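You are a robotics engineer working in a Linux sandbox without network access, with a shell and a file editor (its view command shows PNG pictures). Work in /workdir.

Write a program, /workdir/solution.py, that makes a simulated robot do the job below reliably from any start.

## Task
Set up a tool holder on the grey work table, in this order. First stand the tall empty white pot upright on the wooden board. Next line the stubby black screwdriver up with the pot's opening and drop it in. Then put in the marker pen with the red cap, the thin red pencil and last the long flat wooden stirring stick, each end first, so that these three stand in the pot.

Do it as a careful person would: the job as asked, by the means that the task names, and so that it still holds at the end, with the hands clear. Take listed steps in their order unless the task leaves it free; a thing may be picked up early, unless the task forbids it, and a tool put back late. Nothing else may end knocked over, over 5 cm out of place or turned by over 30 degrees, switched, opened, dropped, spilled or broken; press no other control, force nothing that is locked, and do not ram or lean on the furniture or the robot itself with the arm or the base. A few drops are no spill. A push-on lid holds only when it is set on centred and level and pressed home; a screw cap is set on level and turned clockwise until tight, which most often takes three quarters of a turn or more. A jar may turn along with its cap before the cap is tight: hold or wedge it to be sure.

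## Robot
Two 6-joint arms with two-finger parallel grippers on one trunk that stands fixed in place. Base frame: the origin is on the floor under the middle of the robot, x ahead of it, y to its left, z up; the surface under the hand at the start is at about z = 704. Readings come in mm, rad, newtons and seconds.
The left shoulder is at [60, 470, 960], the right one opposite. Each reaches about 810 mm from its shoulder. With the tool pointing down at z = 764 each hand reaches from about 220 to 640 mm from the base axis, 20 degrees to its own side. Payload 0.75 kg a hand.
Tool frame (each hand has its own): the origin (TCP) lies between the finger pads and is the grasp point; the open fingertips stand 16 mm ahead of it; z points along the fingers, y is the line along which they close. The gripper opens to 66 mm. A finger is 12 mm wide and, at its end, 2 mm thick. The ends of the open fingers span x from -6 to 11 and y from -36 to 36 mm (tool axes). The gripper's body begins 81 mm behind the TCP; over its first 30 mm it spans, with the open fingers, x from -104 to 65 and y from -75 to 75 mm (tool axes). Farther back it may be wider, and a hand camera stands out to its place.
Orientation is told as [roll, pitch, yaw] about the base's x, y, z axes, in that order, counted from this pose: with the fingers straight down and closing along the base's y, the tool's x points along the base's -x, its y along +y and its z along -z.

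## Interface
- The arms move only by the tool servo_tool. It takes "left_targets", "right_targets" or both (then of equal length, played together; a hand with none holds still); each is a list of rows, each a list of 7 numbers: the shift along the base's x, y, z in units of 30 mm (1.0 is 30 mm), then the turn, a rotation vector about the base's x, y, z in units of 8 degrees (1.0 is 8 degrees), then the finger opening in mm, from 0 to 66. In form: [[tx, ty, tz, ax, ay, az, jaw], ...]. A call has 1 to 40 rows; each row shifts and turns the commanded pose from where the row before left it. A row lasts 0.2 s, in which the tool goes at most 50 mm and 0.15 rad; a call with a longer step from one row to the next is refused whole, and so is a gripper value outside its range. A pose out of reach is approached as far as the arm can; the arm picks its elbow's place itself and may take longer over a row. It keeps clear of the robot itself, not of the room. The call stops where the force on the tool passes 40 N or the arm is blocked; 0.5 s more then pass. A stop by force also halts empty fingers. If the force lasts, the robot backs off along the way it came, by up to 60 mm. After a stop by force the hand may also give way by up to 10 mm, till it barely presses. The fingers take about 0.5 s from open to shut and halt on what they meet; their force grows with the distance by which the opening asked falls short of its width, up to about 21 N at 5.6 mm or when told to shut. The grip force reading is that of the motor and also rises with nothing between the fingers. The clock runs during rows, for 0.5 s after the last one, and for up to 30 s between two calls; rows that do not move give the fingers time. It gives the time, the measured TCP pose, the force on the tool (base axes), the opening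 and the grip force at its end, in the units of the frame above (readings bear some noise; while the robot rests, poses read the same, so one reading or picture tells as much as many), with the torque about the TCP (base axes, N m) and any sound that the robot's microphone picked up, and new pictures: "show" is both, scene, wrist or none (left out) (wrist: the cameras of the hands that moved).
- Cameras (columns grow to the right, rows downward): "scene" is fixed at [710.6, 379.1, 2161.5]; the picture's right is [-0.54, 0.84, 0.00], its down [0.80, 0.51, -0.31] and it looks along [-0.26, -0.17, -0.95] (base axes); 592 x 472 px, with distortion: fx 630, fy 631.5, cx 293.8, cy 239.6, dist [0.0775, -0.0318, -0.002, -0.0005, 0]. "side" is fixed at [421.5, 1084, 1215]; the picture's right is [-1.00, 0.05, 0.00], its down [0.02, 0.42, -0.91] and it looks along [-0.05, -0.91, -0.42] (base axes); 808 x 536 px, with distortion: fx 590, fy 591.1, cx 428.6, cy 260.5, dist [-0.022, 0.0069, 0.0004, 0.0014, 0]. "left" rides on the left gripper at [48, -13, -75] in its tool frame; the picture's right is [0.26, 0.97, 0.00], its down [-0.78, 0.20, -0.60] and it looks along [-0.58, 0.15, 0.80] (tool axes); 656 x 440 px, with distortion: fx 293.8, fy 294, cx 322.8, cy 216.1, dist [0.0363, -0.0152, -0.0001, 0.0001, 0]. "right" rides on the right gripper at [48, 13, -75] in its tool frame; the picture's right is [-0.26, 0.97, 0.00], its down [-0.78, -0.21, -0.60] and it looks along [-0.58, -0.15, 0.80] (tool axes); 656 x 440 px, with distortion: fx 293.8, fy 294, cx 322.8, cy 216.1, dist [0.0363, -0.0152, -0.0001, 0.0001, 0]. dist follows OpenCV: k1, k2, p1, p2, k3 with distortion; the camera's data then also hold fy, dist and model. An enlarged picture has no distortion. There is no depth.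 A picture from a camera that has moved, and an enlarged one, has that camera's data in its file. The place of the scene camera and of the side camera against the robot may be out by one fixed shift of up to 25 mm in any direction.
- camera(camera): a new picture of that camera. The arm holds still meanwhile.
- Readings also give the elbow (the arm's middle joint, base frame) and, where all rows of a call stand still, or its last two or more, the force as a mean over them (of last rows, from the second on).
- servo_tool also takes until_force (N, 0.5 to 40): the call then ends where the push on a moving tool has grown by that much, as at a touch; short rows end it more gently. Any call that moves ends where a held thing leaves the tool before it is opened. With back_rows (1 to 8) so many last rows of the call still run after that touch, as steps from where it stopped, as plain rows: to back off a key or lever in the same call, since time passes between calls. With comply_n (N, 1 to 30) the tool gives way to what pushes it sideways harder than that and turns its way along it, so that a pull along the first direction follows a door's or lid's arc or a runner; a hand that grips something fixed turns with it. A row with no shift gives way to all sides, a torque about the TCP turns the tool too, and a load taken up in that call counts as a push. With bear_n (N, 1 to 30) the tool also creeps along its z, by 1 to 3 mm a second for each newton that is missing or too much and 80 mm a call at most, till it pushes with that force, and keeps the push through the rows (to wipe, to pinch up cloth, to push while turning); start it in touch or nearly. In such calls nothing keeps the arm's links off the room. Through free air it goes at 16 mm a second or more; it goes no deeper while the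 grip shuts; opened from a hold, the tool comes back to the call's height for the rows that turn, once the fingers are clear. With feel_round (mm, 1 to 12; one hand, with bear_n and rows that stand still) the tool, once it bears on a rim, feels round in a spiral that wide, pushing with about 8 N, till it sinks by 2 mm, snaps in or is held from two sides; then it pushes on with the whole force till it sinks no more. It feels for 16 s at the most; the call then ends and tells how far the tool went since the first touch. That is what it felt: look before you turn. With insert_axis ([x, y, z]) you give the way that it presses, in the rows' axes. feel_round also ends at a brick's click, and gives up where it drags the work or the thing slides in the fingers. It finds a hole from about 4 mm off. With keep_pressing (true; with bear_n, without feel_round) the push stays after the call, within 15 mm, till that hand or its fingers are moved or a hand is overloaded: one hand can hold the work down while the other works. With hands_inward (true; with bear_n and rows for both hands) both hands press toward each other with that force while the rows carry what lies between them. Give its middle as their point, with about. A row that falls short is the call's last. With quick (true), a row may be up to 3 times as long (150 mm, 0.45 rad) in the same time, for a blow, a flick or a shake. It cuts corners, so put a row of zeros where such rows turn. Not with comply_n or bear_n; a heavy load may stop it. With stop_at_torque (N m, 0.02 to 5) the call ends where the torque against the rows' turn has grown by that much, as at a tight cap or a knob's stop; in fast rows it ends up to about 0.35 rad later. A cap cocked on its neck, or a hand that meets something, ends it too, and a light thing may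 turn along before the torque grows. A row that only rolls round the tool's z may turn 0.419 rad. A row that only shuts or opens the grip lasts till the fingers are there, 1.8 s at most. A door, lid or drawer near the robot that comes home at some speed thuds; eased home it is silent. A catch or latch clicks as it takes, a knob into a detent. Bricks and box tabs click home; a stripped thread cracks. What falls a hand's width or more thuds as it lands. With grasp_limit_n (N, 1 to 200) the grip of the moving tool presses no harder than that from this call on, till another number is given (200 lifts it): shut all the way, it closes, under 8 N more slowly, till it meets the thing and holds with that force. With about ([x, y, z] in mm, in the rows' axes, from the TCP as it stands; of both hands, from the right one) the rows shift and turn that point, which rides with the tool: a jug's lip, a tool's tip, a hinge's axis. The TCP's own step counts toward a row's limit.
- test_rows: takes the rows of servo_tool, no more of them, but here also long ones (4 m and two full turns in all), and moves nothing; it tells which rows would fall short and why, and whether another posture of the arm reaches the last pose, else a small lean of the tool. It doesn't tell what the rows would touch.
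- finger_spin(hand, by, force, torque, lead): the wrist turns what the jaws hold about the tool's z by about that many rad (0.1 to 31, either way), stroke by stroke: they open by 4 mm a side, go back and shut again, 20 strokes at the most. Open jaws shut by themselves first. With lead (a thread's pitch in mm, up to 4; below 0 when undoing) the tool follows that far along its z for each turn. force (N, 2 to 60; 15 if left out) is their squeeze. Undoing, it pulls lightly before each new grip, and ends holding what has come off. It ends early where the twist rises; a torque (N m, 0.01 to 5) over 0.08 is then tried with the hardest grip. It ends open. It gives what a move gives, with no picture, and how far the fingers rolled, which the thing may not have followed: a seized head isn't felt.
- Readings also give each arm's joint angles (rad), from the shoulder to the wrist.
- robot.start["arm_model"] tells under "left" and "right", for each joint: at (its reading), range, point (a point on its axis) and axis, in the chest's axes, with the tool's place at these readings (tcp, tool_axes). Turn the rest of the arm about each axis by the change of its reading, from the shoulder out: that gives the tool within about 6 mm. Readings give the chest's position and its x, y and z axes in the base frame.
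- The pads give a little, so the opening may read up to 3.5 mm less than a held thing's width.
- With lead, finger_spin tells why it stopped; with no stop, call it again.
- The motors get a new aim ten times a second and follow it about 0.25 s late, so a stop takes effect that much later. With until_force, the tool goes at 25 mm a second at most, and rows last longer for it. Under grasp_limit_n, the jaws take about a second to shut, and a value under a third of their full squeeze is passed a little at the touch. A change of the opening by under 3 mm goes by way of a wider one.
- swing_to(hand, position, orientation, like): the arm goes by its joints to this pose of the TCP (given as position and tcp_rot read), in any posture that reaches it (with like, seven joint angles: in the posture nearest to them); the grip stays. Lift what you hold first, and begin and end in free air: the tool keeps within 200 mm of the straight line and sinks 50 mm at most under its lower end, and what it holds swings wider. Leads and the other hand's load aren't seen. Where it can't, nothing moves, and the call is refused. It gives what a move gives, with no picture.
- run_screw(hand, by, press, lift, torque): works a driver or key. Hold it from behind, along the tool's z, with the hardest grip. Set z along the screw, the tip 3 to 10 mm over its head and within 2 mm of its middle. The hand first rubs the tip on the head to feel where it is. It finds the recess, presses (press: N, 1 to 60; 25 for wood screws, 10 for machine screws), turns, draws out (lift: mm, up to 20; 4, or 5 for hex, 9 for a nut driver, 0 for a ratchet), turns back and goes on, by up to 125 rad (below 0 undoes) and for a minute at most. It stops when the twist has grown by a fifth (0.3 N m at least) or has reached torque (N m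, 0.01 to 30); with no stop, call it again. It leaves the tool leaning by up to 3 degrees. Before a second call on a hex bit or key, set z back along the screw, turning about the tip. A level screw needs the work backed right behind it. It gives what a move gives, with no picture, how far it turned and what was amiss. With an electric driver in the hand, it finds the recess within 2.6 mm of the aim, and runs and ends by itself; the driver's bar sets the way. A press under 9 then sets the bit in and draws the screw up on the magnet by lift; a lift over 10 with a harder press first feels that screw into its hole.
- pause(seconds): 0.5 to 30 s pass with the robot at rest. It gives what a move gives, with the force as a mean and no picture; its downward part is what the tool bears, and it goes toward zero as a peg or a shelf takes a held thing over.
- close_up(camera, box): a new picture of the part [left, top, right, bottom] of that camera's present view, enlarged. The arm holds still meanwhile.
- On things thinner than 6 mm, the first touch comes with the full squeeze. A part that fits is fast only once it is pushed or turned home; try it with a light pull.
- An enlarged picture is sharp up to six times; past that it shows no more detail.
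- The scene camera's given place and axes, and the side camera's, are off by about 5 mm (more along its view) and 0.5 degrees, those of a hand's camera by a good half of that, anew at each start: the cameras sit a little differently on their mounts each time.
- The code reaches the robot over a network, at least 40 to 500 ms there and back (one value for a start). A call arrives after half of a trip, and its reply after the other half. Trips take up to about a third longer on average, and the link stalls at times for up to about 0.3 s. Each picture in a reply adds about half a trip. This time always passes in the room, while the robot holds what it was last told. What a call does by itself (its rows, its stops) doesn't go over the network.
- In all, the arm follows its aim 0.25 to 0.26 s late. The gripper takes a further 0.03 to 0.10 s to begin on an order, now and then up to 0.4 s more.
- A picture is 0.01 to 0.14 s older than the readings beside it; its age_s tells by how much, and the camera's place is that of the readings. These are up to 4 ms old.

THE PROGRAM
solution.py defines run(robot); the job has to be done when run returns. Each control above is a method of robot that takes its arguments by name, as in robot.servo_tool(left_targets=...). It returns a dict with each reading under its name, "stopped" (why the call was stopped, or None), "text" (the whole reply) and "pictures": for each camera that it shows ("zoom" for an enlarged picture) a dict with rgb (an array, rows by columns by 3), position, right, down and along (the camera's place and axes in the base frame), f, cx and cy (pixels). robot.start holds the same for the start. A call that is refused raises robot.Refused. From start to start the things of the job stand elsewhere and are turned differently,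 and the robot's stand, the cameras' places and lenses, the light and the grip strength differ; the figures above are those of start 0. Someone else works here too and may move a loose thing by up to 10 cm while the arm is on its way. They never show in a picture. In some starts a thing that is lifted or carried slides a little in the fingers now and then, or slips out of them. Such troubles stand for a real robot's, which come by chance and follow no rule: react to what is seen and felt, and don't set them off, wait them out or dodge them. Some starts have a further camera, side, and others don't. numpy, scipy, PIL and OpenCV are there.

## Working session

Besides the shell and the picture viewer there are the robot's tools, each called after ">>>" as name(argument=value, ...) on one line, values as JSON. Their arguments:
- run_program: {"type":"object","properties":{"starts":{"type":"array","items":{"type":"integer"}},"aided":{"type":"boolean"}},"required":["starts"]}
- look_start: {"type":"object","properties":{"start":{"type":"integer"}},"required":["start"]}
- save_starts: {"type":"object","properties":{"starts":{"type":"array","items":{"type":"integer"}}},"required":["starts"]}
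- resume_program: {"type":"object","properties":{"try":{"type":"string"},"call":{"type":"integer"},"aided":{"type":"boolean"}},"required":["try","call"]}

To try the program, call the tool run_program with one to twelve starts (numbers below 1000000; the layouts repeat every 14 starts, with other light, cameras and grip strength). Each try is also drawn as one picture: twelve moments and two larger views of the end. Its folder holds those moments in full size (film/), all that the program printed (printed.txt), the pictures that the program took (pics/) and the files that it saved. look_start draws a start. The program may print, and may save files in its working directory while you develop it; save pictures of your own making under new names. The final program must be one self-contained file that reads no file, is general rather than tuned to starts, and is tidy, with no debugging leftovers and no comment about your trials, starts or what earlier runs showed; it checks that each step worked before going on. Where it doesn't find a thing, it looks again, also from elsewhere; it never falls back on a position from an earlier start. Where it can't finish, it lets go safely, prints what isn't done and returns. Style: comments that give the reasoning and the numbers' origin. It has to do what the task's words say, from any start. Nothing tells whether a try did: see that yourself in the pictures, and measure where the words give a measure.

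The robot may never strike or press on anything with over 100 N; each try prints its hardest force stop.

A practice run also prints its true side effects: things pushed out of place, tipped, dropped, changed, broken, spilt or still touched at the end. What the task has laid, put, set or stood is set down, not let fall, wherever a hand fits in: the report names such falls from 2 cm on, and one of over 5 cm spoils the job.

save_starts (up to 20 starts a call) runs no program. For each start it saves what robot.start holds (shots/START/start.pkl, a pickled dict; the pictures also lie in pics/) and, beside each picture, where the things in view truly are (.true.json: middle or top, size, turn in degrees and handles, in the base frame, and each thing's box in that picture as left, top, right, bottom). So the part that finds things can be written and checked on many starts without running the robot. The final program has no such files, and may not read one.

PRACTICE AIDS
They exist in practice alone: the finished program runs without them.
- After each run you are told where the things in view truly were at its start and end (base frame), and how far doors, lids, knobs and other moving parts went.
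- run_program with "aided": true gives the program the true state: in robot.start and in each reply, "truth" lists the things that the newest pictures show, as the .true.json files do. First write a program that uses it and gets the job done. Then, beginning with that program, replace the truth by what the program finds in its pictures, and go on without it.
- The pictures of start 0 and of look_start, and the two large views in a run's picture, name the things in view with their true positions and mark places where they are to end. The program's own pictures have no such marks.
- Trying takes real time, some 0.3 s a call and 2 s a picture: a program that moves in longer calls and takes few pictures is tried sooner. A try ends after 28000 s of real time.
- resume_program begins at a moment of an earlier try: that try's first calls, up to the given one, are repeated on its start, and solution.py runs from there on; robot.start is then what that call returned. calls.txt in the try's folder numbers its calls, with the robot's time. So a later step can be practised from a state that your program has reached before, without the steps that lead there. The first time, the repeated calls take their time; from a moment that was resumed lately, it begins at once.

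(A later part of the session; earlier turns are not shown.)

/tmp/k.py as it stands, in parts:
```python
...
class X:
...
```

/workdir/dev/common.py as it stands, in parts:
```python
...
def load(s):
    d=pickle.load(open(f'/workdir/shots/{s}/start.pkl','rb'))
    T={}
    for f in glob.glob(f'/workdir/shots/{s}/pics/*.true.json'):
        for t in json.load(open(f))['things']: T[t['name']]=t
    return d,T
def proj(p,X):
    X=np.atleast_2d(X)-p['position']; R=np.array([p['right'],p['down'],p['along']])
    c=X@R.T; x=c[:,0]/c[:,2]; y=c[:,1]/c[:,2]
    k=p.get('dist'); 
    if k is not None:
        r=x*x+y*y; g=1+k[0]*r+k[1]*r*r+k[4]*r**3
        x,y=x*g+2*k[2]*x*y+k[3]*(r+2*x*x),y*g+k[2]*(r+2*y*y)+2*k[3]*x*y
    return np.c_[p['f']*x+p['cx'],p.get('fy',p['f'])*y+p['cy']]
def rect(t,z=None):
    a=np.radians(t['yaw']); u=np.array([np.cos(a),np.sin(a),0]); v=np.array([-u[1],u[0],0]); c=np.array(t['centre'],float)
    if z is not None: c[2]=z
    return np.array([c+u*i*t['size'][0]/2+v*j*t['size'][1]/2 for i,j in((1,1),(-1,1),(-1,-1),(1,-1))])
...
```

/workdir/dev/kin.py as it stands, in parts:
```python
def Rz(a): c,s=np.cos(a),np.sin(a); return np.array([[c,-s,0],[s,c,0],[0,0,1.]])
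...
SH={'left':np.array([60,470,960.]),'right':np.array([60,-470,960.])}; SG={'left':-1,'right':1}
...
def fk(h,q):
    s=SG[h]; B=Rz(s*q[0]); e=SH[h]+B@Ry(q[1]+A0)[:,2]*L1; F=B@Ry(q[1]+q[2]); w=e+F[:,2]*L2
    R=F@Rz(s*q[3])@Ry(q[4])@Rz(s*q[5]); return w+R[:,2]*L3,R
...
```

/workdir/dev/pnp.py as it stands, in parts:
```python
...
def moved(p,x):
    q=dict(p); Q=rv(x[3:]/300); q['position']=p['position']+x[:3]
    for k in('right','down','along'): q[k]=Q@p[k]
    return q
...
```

```bash
cd /workdir/dev; cat > fitm.py <<'E'
from pnp import *
out=pickle.load(open('/tmp/pnp.pkl','rb'))
def model(h,q,x,use):
    p,R=fk(h,q); X={k:x[i*6:i*6+6]*(k in use) for i,k in enumerate('jcbag')}
    p2,R2=fk(h,q+X['j']/300+X['g']/300*np.array([0,np.sin(q[1]+.2),np.sin(q[1]+q[2]),0,np.hypot(R[0,2],R[1,2]),0])); B=Rz(SG[h]*q[0])
    e=p2-p+R@X['c'][:3]+X['b'][:3]+B@X['a'][:3]
    w=Rot.from_matrix(R2@R.T).as_rotvec()+(R@X['c'][3:]+X['b'][3:]+B@X['a'][3:])/300
    return e,w
for use in ('','b','a','bc','ac','j','jc','jcb','jca'):
    E=[];W=[];XX=[]
    for s in (3,9,11,13):
      for h in SH:
        D=[o for o in out if o[0]==s and o[1]==h]
        def res(x):
            r=[]
            for _,_,q,e,w,R,sd in D:
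                e2,w2=model(h,q,x,use); r+=list(e2-e)+list((w2-w)*200)
            return np.r_[r,x/10]
        r=least_squares(res,np.zeros(30)); f=r.fun[:-30].reshape(-1,6); E+=list(f[:,:3]); W+=list(np.degrees(f[:,3:]/200)); XX.append(r.x)
    print(use,np.sqrt(np.mean(np.square(E),0)),np.sqrt(np.mean(np.square(W),0)),np.abs(E).max(0))
    if use in('bc','jc','ac'): print(np.round(np.array(XX)[:,np.abs(XX).max(0)>.01],1))
E
python3 fitm.py
```

```text
 [3.65 6.82 5.23] [1.11 2.55 1.55] [ 9.85 13.8  12.03]
b [2.63 2.59 1.92] [0.65 0.51 0.62] [7.57 7.77 5.95]
a [2.64 2.74 1.92] [0.5  0.47 0.62] [7.86 7.89 5.95]
bc [1.16 1.65 1.88] [0.43 0.31 0.57] [3.48 3.97 6.21]
[[  0.4  -3.2   0.9   0.7  -0.9   0.2  -1.1  -3.6   4.6  -5.5   4.2   6.6]
 [ -6.7  -1.2  11.4   1.3  -1.   -0.1   1.6  -5.   12.5   1.   11.8  -3.3]
 [  2.8   1.2  -3.1  -2.5  -1.2 -16.1  -0.7  -3.6   4.3   7.8 -14.2 -10.4]
 [ -2.2   0.3  10.    0.3  -1.1   3.1   2.2  -7.1  10.2 -11.1   7.4   2.7]
 [  0.3  -1.9  -2.7   1.9   0.3 -11.5  -2.   -9.5  -1.8   1.2 -17.3 -11.9]
 [  1.8  -0.1  -6.2  -1.   -1.3  14.1   0.3   4.1   0.8  -3.2 -10.4  10. ]
 [  0.8   0.4  -7.7   1.9  -1.8  -1.5  -2.3  -9.   -3.    3.9 -22.7 -20.5]
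 [ -4.   -4.8   3.1  -0.9  -1.9  12.1  -3.1   6.4  -2.4  -1.1 -12.6   7.5]]
ac [1.28 1.82 1.85] [0.3  0.25 0.59] [3.86 4.49 6.15]
[[  0.2  -2.9   1.7   1.3  -0.8  -3.4   2.4  -3.    5.4  -5.7  -2.3   3.2]
 [ -6.7  -0.7  10.9   1.1  -1.8   2.8  -2.5  -4.4  12.    9.1   7.   -0.6]
 [  2.7   1.5  -2.3  -3.4  -0.5  -8.9   2.3  -2.6   5.1  14.8  -2.5  -3.6]
 [ -1.9   0.8   8.4   0.7  -1.8   0.9  -3.7  -6.    8.7  -1.1  13.3   0.6]
 [  0.1  -1.3   0.5   1.1   1.4  -3.2   7.1  -6.5   1.2  14.9  -8.4  -3.9]
 [  1.6  -0.4  -4.8  -0.6  -0.7  10.3   3.1   2.2   2.2  -9.6  -4.1   6.4]
 [  0.7   0.6  -5.6   1.2  -1.3   7.7   6.5  -7.   -1.1  21.1 -10.4 -11.6]
 [ -4.3  -5.2   4.5  -0.1  -1.4   7.4   3.2   6.   -0.9 -10.   -6.2   3. ]]
j [2.39 2.19 1.13] [0.49 0.46 0.25] [7.2  7.93 3.67]
jc [1.24 1.38 0.9 ] [0.32 0.31 0.16] [3.39 3.85 2.47]
[[ -0.1   0.6  -4.6   5.4   1.5   3.3   0.4  -2.1  -0.3   1.8  -0.6  -2.1]
 [ -5.2   2.1  -5.8   8.   11.1  -1.1  -4.5  -1.9   1.1   2.8  -2.6  -0.7]
 [  5.8   0.9  -2.  -15.3  -2.    4.4   3.4  -0.   -4.9  -1.7  -0.8  -7.8]
 [ -3.    7.2 -11.4  -1.7  17.1  -3.4  -0.2   0.5  -2.7   1.1  -3.4   1.5]
 [  8.1   1.7  -2.4 -15.6  -7.8   1.6  -0.   -2.9   0.8   2.8   1.2  -8.1]
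 [  4.8   0.4  -2.7 -10.   -2.3   5.8   1.8   0.9  -5.   -1.1  -0.7   4.8]
 [ 11.4  -1.6   2.5 -21.8 -10.3  -2.1  -0.4  -1.2  -1.2   1.9  -1.2   0.4]
 [  6.3  -0.9   1.  -10.4  -6.3   6.2  -4.4  -3.9   6.7  -1.4  -1.1   5.3]]
jcb [0.99 1.09 0.49] [0.25 0.21 0.07] [3.36 2.97 1.4 ]
jca [1.   1.18 0.5 ] [0.25 0.22 0.07] [3.62 2.83 1.47]
```

```bash
cd /workdir/dev; cat > meas.py <<'E'
from pnp import *
import pnp
def ortho(p,c,u,L,W,res,z):
    a=np.arange(-L,L,res); b=np.arange(-W,W,res); A,B=np.meshgrid(a,b); v=np.array([-u[1],u[0],0])
    P=np.array([c[0],c[1],z])+A[...,None]*u+B[...,None]*v; uv=proj(p,P.reshape(-1,3)).reshape(*A.shape,2).astype(np.float32)
    return cv2.remap(p['rgb'],uv[...,0],uv[...,1],cv2.INTER_CUBIC)
def scene_fix(p,b):
    # shift of the scene camera from the board's silhouette
    best=None
    im=p['rgb'].astype(float); ch=gaussian_filter((im[...,0]-im[...,2])/(im.sum(2)+30),1)
    C=rect(b,716); m=C.mean(0); E=np.concatenate([C[i]+(C[(i+1)%4]-C[i])*np.linspace(0,1,15)[:,None] for i in range(4)])
    def sc(x):
        q=moved(p,np.r_[x,0,0,0]); f=lambda P:map_coordinates(ch,proj(q,P).T[::-1],order=1)
        return (f(m+(E-m)*.975)-f(m+(E-m)*1.025)).mean()
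    x=max(([i,j,0] for i in range(-40,41,2) for j in range(-40,41,2)),key=sc)
    from scipy.optimize import minimize
    x=minimize(lambda x:-sc(x),x,method='Powell').x
    return np.r_[x,0,0,0]
if __name__=='__main__':
  rows=[];pots=[];tops=[]
  for s in (3,9,11,13):
    L=pickle.load(open(f'/workdir/runs/003_start{s}/log.pkl','rb')); T={t['name']:t for t in L[0][2]['truth']}
    Z=[r['pictures']['zoom'] for n,k,r in L if n=='close_up']; x=scene_fix(Z[0],T['sample board']); print(s,x)
    row=[]
    for n in('marker pen','pencil','stubby screwdriver'):
        t=T[n]; a=np.radians(t['yaw']); im=ortho(moved(Z[2],x),t['centre'],np.array([np.cos(a),np.sin(a),0]),100,25,1/3,t['centre'][2])
        for k in range(0,601,30): im[:10 if k%150 else 25,k:k+1]=(0,0,255)
        row.append(im)
    rows.append(np.hstack(row))
    t=T['mixing pot']; im=ortho(moved(Z[1],x),t['centre'],np.array([1,0,0]),75,75,1/3,834); cv2.circle(im,(225,225),int(65.5*3),(255,0,0),1); pots.append(im)
    S=[r['pictures']['scene'] for n,k,r in L[1:] if 'scene' in r['pictures']][0]
    im=ortho(moved(S,x),[225,0],np.array([1,0,0]),450,750,2,833); 
    for k in range(0,450,50): im[:,k]=(0,255,0)
    for k in range(25,750,50): im[k,::4]=(0,255,0)
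    tops.append(im)
  cv2.imwrite('/tmp/a.png',np.vstack(rows+[np.hstack(pots),np.hstack(tops)])[:,:,::-1])
E
python3 meas.py
```

```text
3 [ 5.82 18.01  6.93  0.    0.    0.  ]
9 [-19.08 -14.77   1.97   0.     0.     0.  ]
11 [-15.67  -2.11   1.28   0.     0.     0.  ]
13 [ -1.87 -25.68  -5.96   0.     0.     0.  ]
```

View /tmp/a.png

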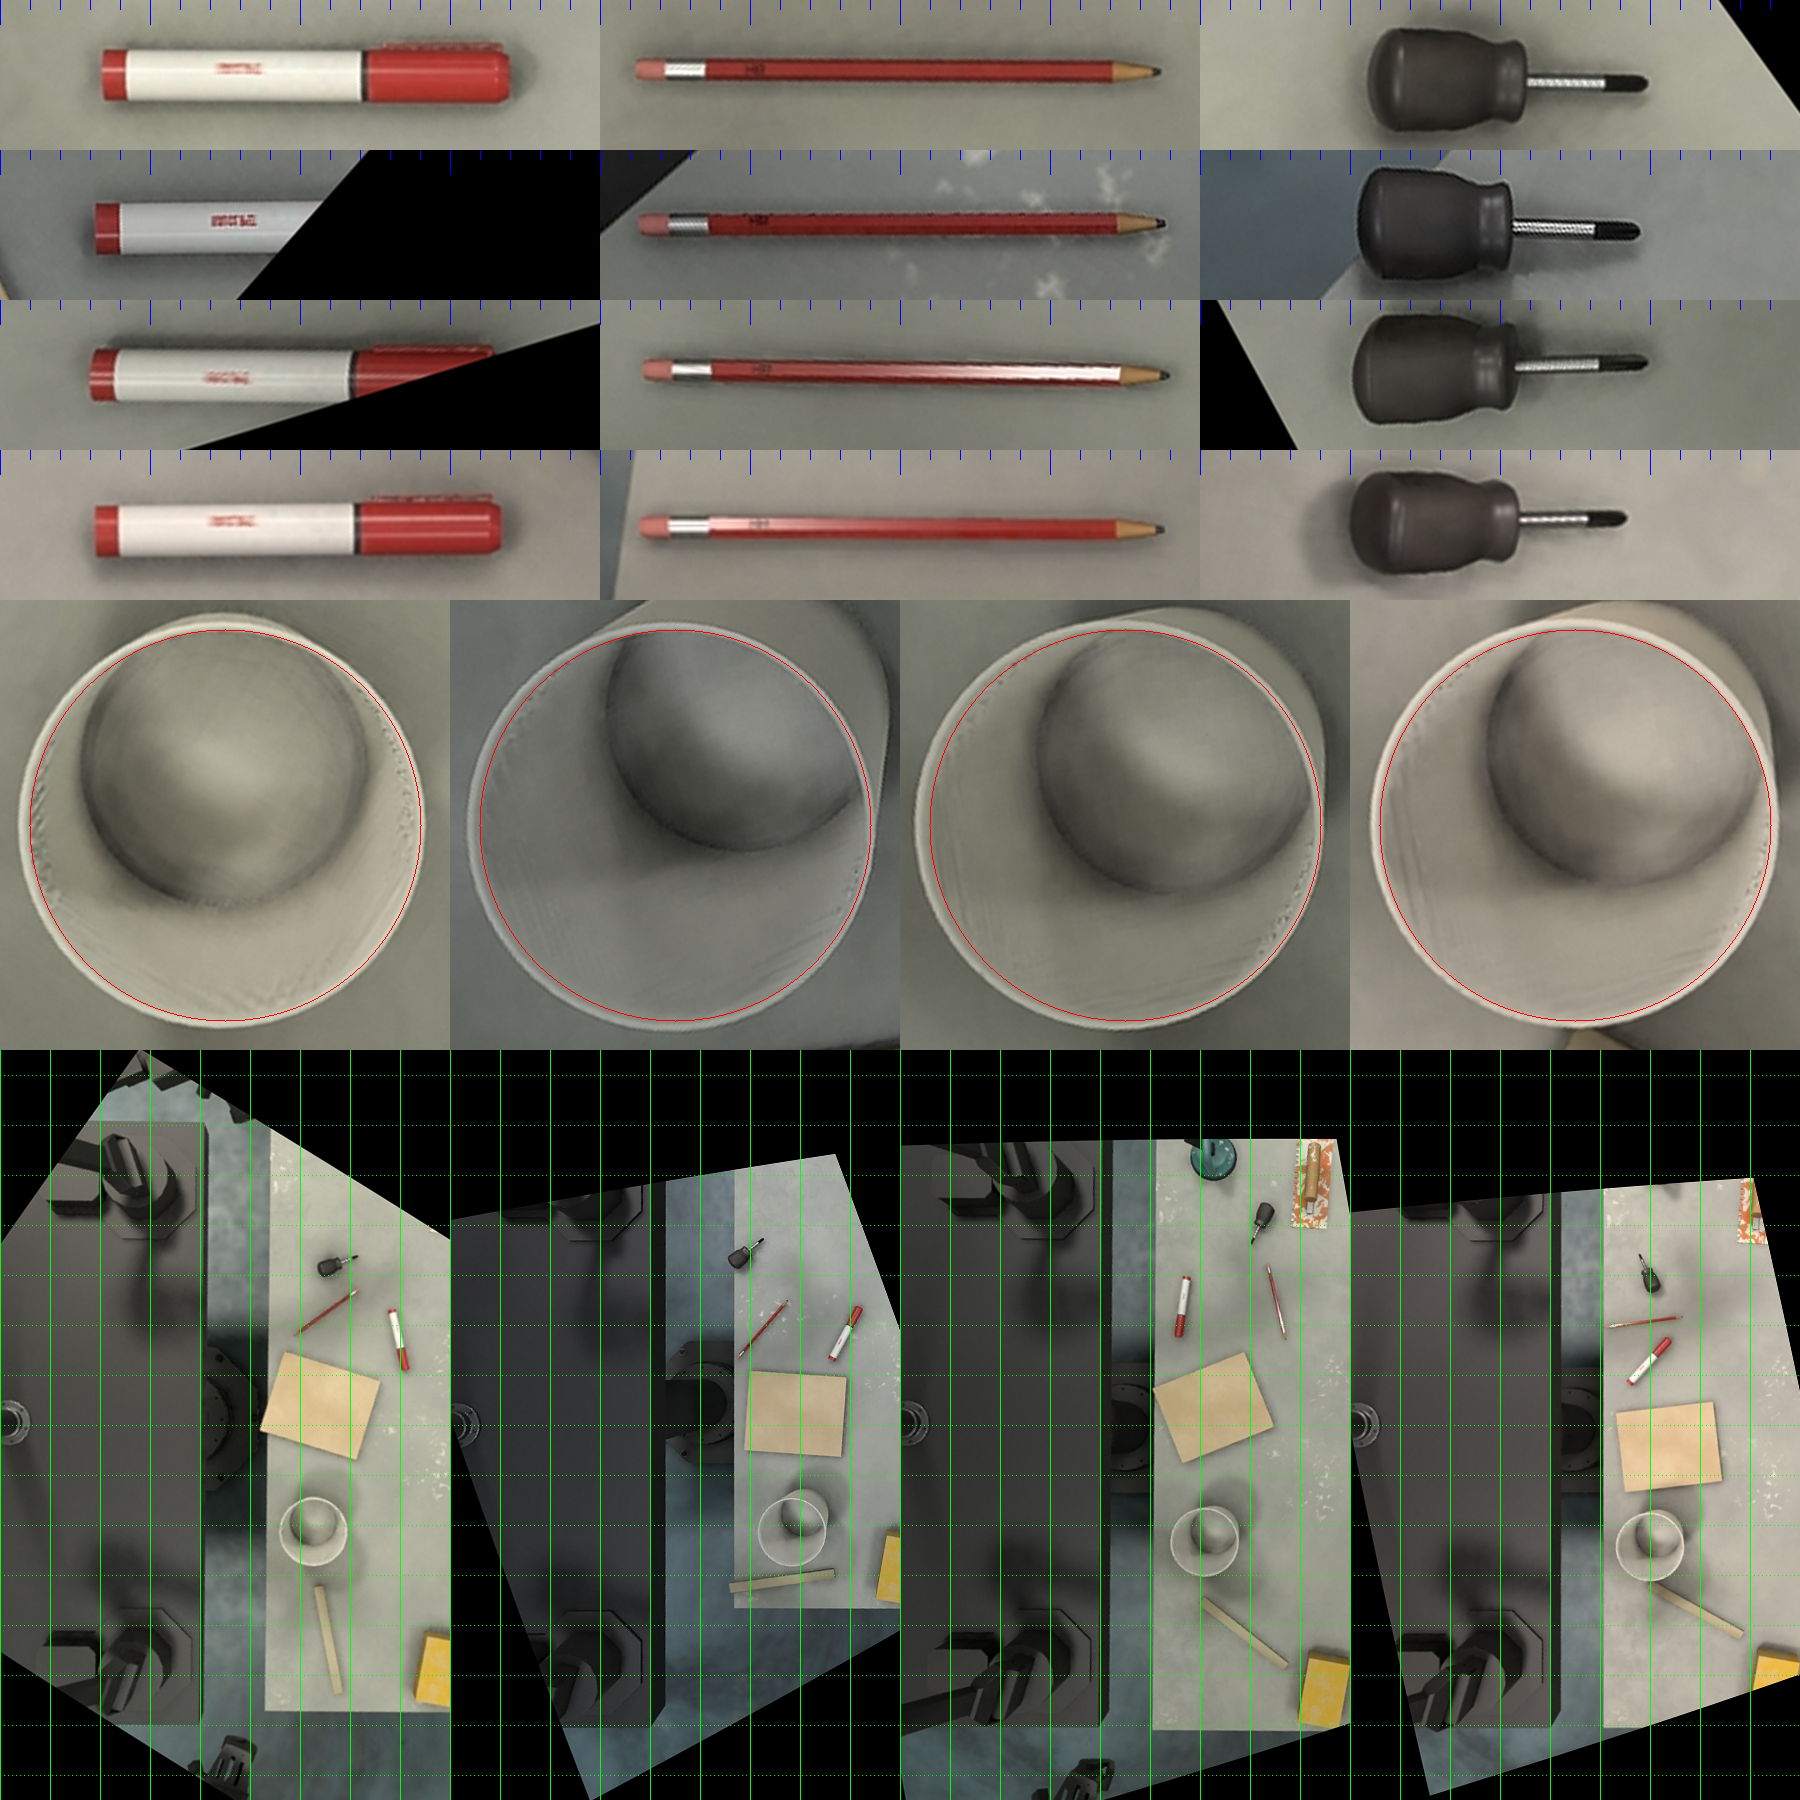

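```bash
cd /workdir/dev; cat > col.py <<'E'
from meas import *
def feat(p,P):
    uv=proj(p,P); H,W=p['rgb'].shape[:2]; ok=(uv[:,0]>1)&(uv[:,1]>1)&(uv[:,0]<W-2)&(uv[:,1]<H-2)
    if ok.sum()<3: return np.full(3,np.nan),0
    c=np.array([map_coordinates(p['rgb'][...,i].astype(float),uv[ok].T[::-1],order=1) for i in range(3)]).T; l=np.log(c+8)
    return np.median(np.c_[l.mean(1),l[:,0]-l[:,1],l[:,1]-l[:,2]],0),np.median(c)
def line(t,a,b,off=0):
    y=np.radians(t['yaw']); u=np.array([np.cos(y),np.sin(y),0]); return np.array(t['centre'])+np.linspace(a,b,25)[:,None]*u+off*np.array([-u[1],u[0],0])
for s in range(20):
    d,T=load(s); p=d['pictures']['scene']; p=moved(p,scene_fix(p,T['sample board']))
    G=np.array([[x,y,704] for x in range(380,620,20) for y in range(-300,300,20)]); t,m=feat(p,G)
    print(s,int(m),t[1:],*[n+str(feat(p,P)[0]-t) for n,P in(('board',line(T['sample board'],-90,90)),('stick',line(T['stirring stick'],-100,100)),('cap',line(T['marker pen'],28,60)),('pencil',line(T['pencil'],-55,65)),('drv',line(T['stubby screwdriver'],-38,-5)))])
E
python3 col.py
```

```text
0 150 [0.02 0.13] board[-0.02  0.12  0.17] stick[-0.03  0.06  0.11] cap[-0.33  0.66 -0.04] pencil[-0.55  0.65  0.03] drv[-0.75  0.04 -0.01]
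1 169 [-0.02  0.08] board[-0.08  0.12  0.18] stick[-0.02  0.06  0.13] cap[-0.41  0.86 -0.02] pencil[-0.36  0.45  0.01] drv[-0.83  0.04 -0.01]
2 140 [-0.04  0.08] board[-0.15  0.13  0.19] stick[-0.05  0.05  0.14] cap[-0.41  0.86 -0.03] pencil[-0.28  0.29 -0.  ] drv[-0.86  0.04 -0.02]
3 159 [0.01 0.1 ] board[-0.08  0.12  0.18] stick[0.01 0.05 0.12] cap[-0.38  0.83 -0.02] pencil[ 0.01  0.12 -0.02] drv[-0.77  0.04  0.02]
4 160 [-0.01  0.08] board[-0.11  0.12  0.19] stick[0.01 0.05 0.12] cap[-0.39  0.88 -0.02] pencil[-0.45  0.47  0.02] drv[-0.62  0.04 -0.01]
5 150 [-0.02  0.08] board[-0.06  0.12  0.18] stick[-0.    0.06  0.12] cap[-0.71  0.97  0.01] pencil[-0.76  0.66  0.01] drv[-0.9   0.04 -0.03]
6 172 [-0.03  0.05] board[-0.12  0.12  0.17] stick[0.04 0.06 0.12] cap[-0.44  0.88 -0.03] pencil[-0.61  0.72  0.01] drv[-0.84  0.04 -0.01]
7 118 [0.03 0.15] board[-0.11  0.13  0.19] stick[-0.08  0.05  0.11] cap[-0.49  0.76 -0.03] pencil[-0.36  0.36  0.01] drv[-0.93  0.02 -0.04]
8 145 [-0.04  0.  ] board[0.09 0.12 0.16] stick[0.02 0.06 0.12] cap[-0.35  0.67 -0.04] pencil[-0.44  0.66 -0.02] drv[-0.89  0.03 -0.01]
9 145 [-0.01  0.04] board[-0.02  0.12  0.18] stick[-0.03  0.05  0.12] cap[-0.37  0.8  -0.03] pencil[-0.62  0.81  0.02] drv[-0.73  0.03 -0.03]
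10 132 [-0.02  0.08] board[0.01 0.12 0.18] stick[-0.07  0.06  0.13] cap[-0.2   0.75 -0.03] pencil[-0.44  0.58  0.02] drv[-0.54  0.04 -0.03]
11 147 [-0.01  0.08] board[-0.13  0.12  0.19] stick[-0.03  0.06  0.13] cap[-0.8   0.02 -0.04] pencil[-0.06  0.32 -0.03] drv[-0.67  0.04 -0.01]
12 171 [-0.08  0.03] board[0.08 0.12 0.16] stick[-0.01  0.05  0.11] cap[-0.44  0.59 -0.03] pencil[-0.19  0.46 -0.02] drv[-0.68  0.04 -0.  ]
13 175 [0.03 0.08] board[-0.01  0.12  0.16] stick[-0.05  0.06  0.12] cap[-0.94  0.01 -0.04] pencil[-0.27  0.15 -0.02] drv[-0.83  0.05 -0.01]
14 180 [-0.06  0.01] board[-0.12  0.11  0.15] stick[0.02 0.06 0.12] cap[-0.13  0.56 -0.03] pencil[-0.63  0.69  0.01] drv[-0.76  0.04 -0.01]
15 156 [-0.02  0.05] board[-0.15  0.12  0.19] stick[-0.01  0.05  0.1 ] cap[-0.32  0.74 -0.02] pencil[-0.27  0.38  0.01] drv[-0.72  0.04 -0.02]
16 144 [-0.02  0.08] board[-0.08  0.12  0.18] stick[-0.09  0.05  0.14] cap[-0.26  0.73 -0.03] pencil[-0.46  0.49  0.01] drv[-0.85  0.04 -0.01]
17 147 [0.   0.09] board[-0.08  0.12  0.19] stick[-0.03  0.05  0.13] cap[-0.41  0.81 -0.02] pencil[-0.08  0.16 -0.01] drv[-0.77  0.05 -0.01]
18 133 [0.02 0.11] board[-0.22  0.13  0.18] stick[-0.01  0.06  0.13] cap[-0.34  0.79 -0.03] pencil[-0.54  0.66  0.01] drv[-0.81  0.05 -0.01]
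19 176 [-0.06  0.04] board[0.05 0.12 0.16] stick[-0.02  0.05  0.12] cap[-0.64  0.9  -0.01] pencil[-0.7   0.67  0.01] drv[-0.86  0.03 -0.03]
```

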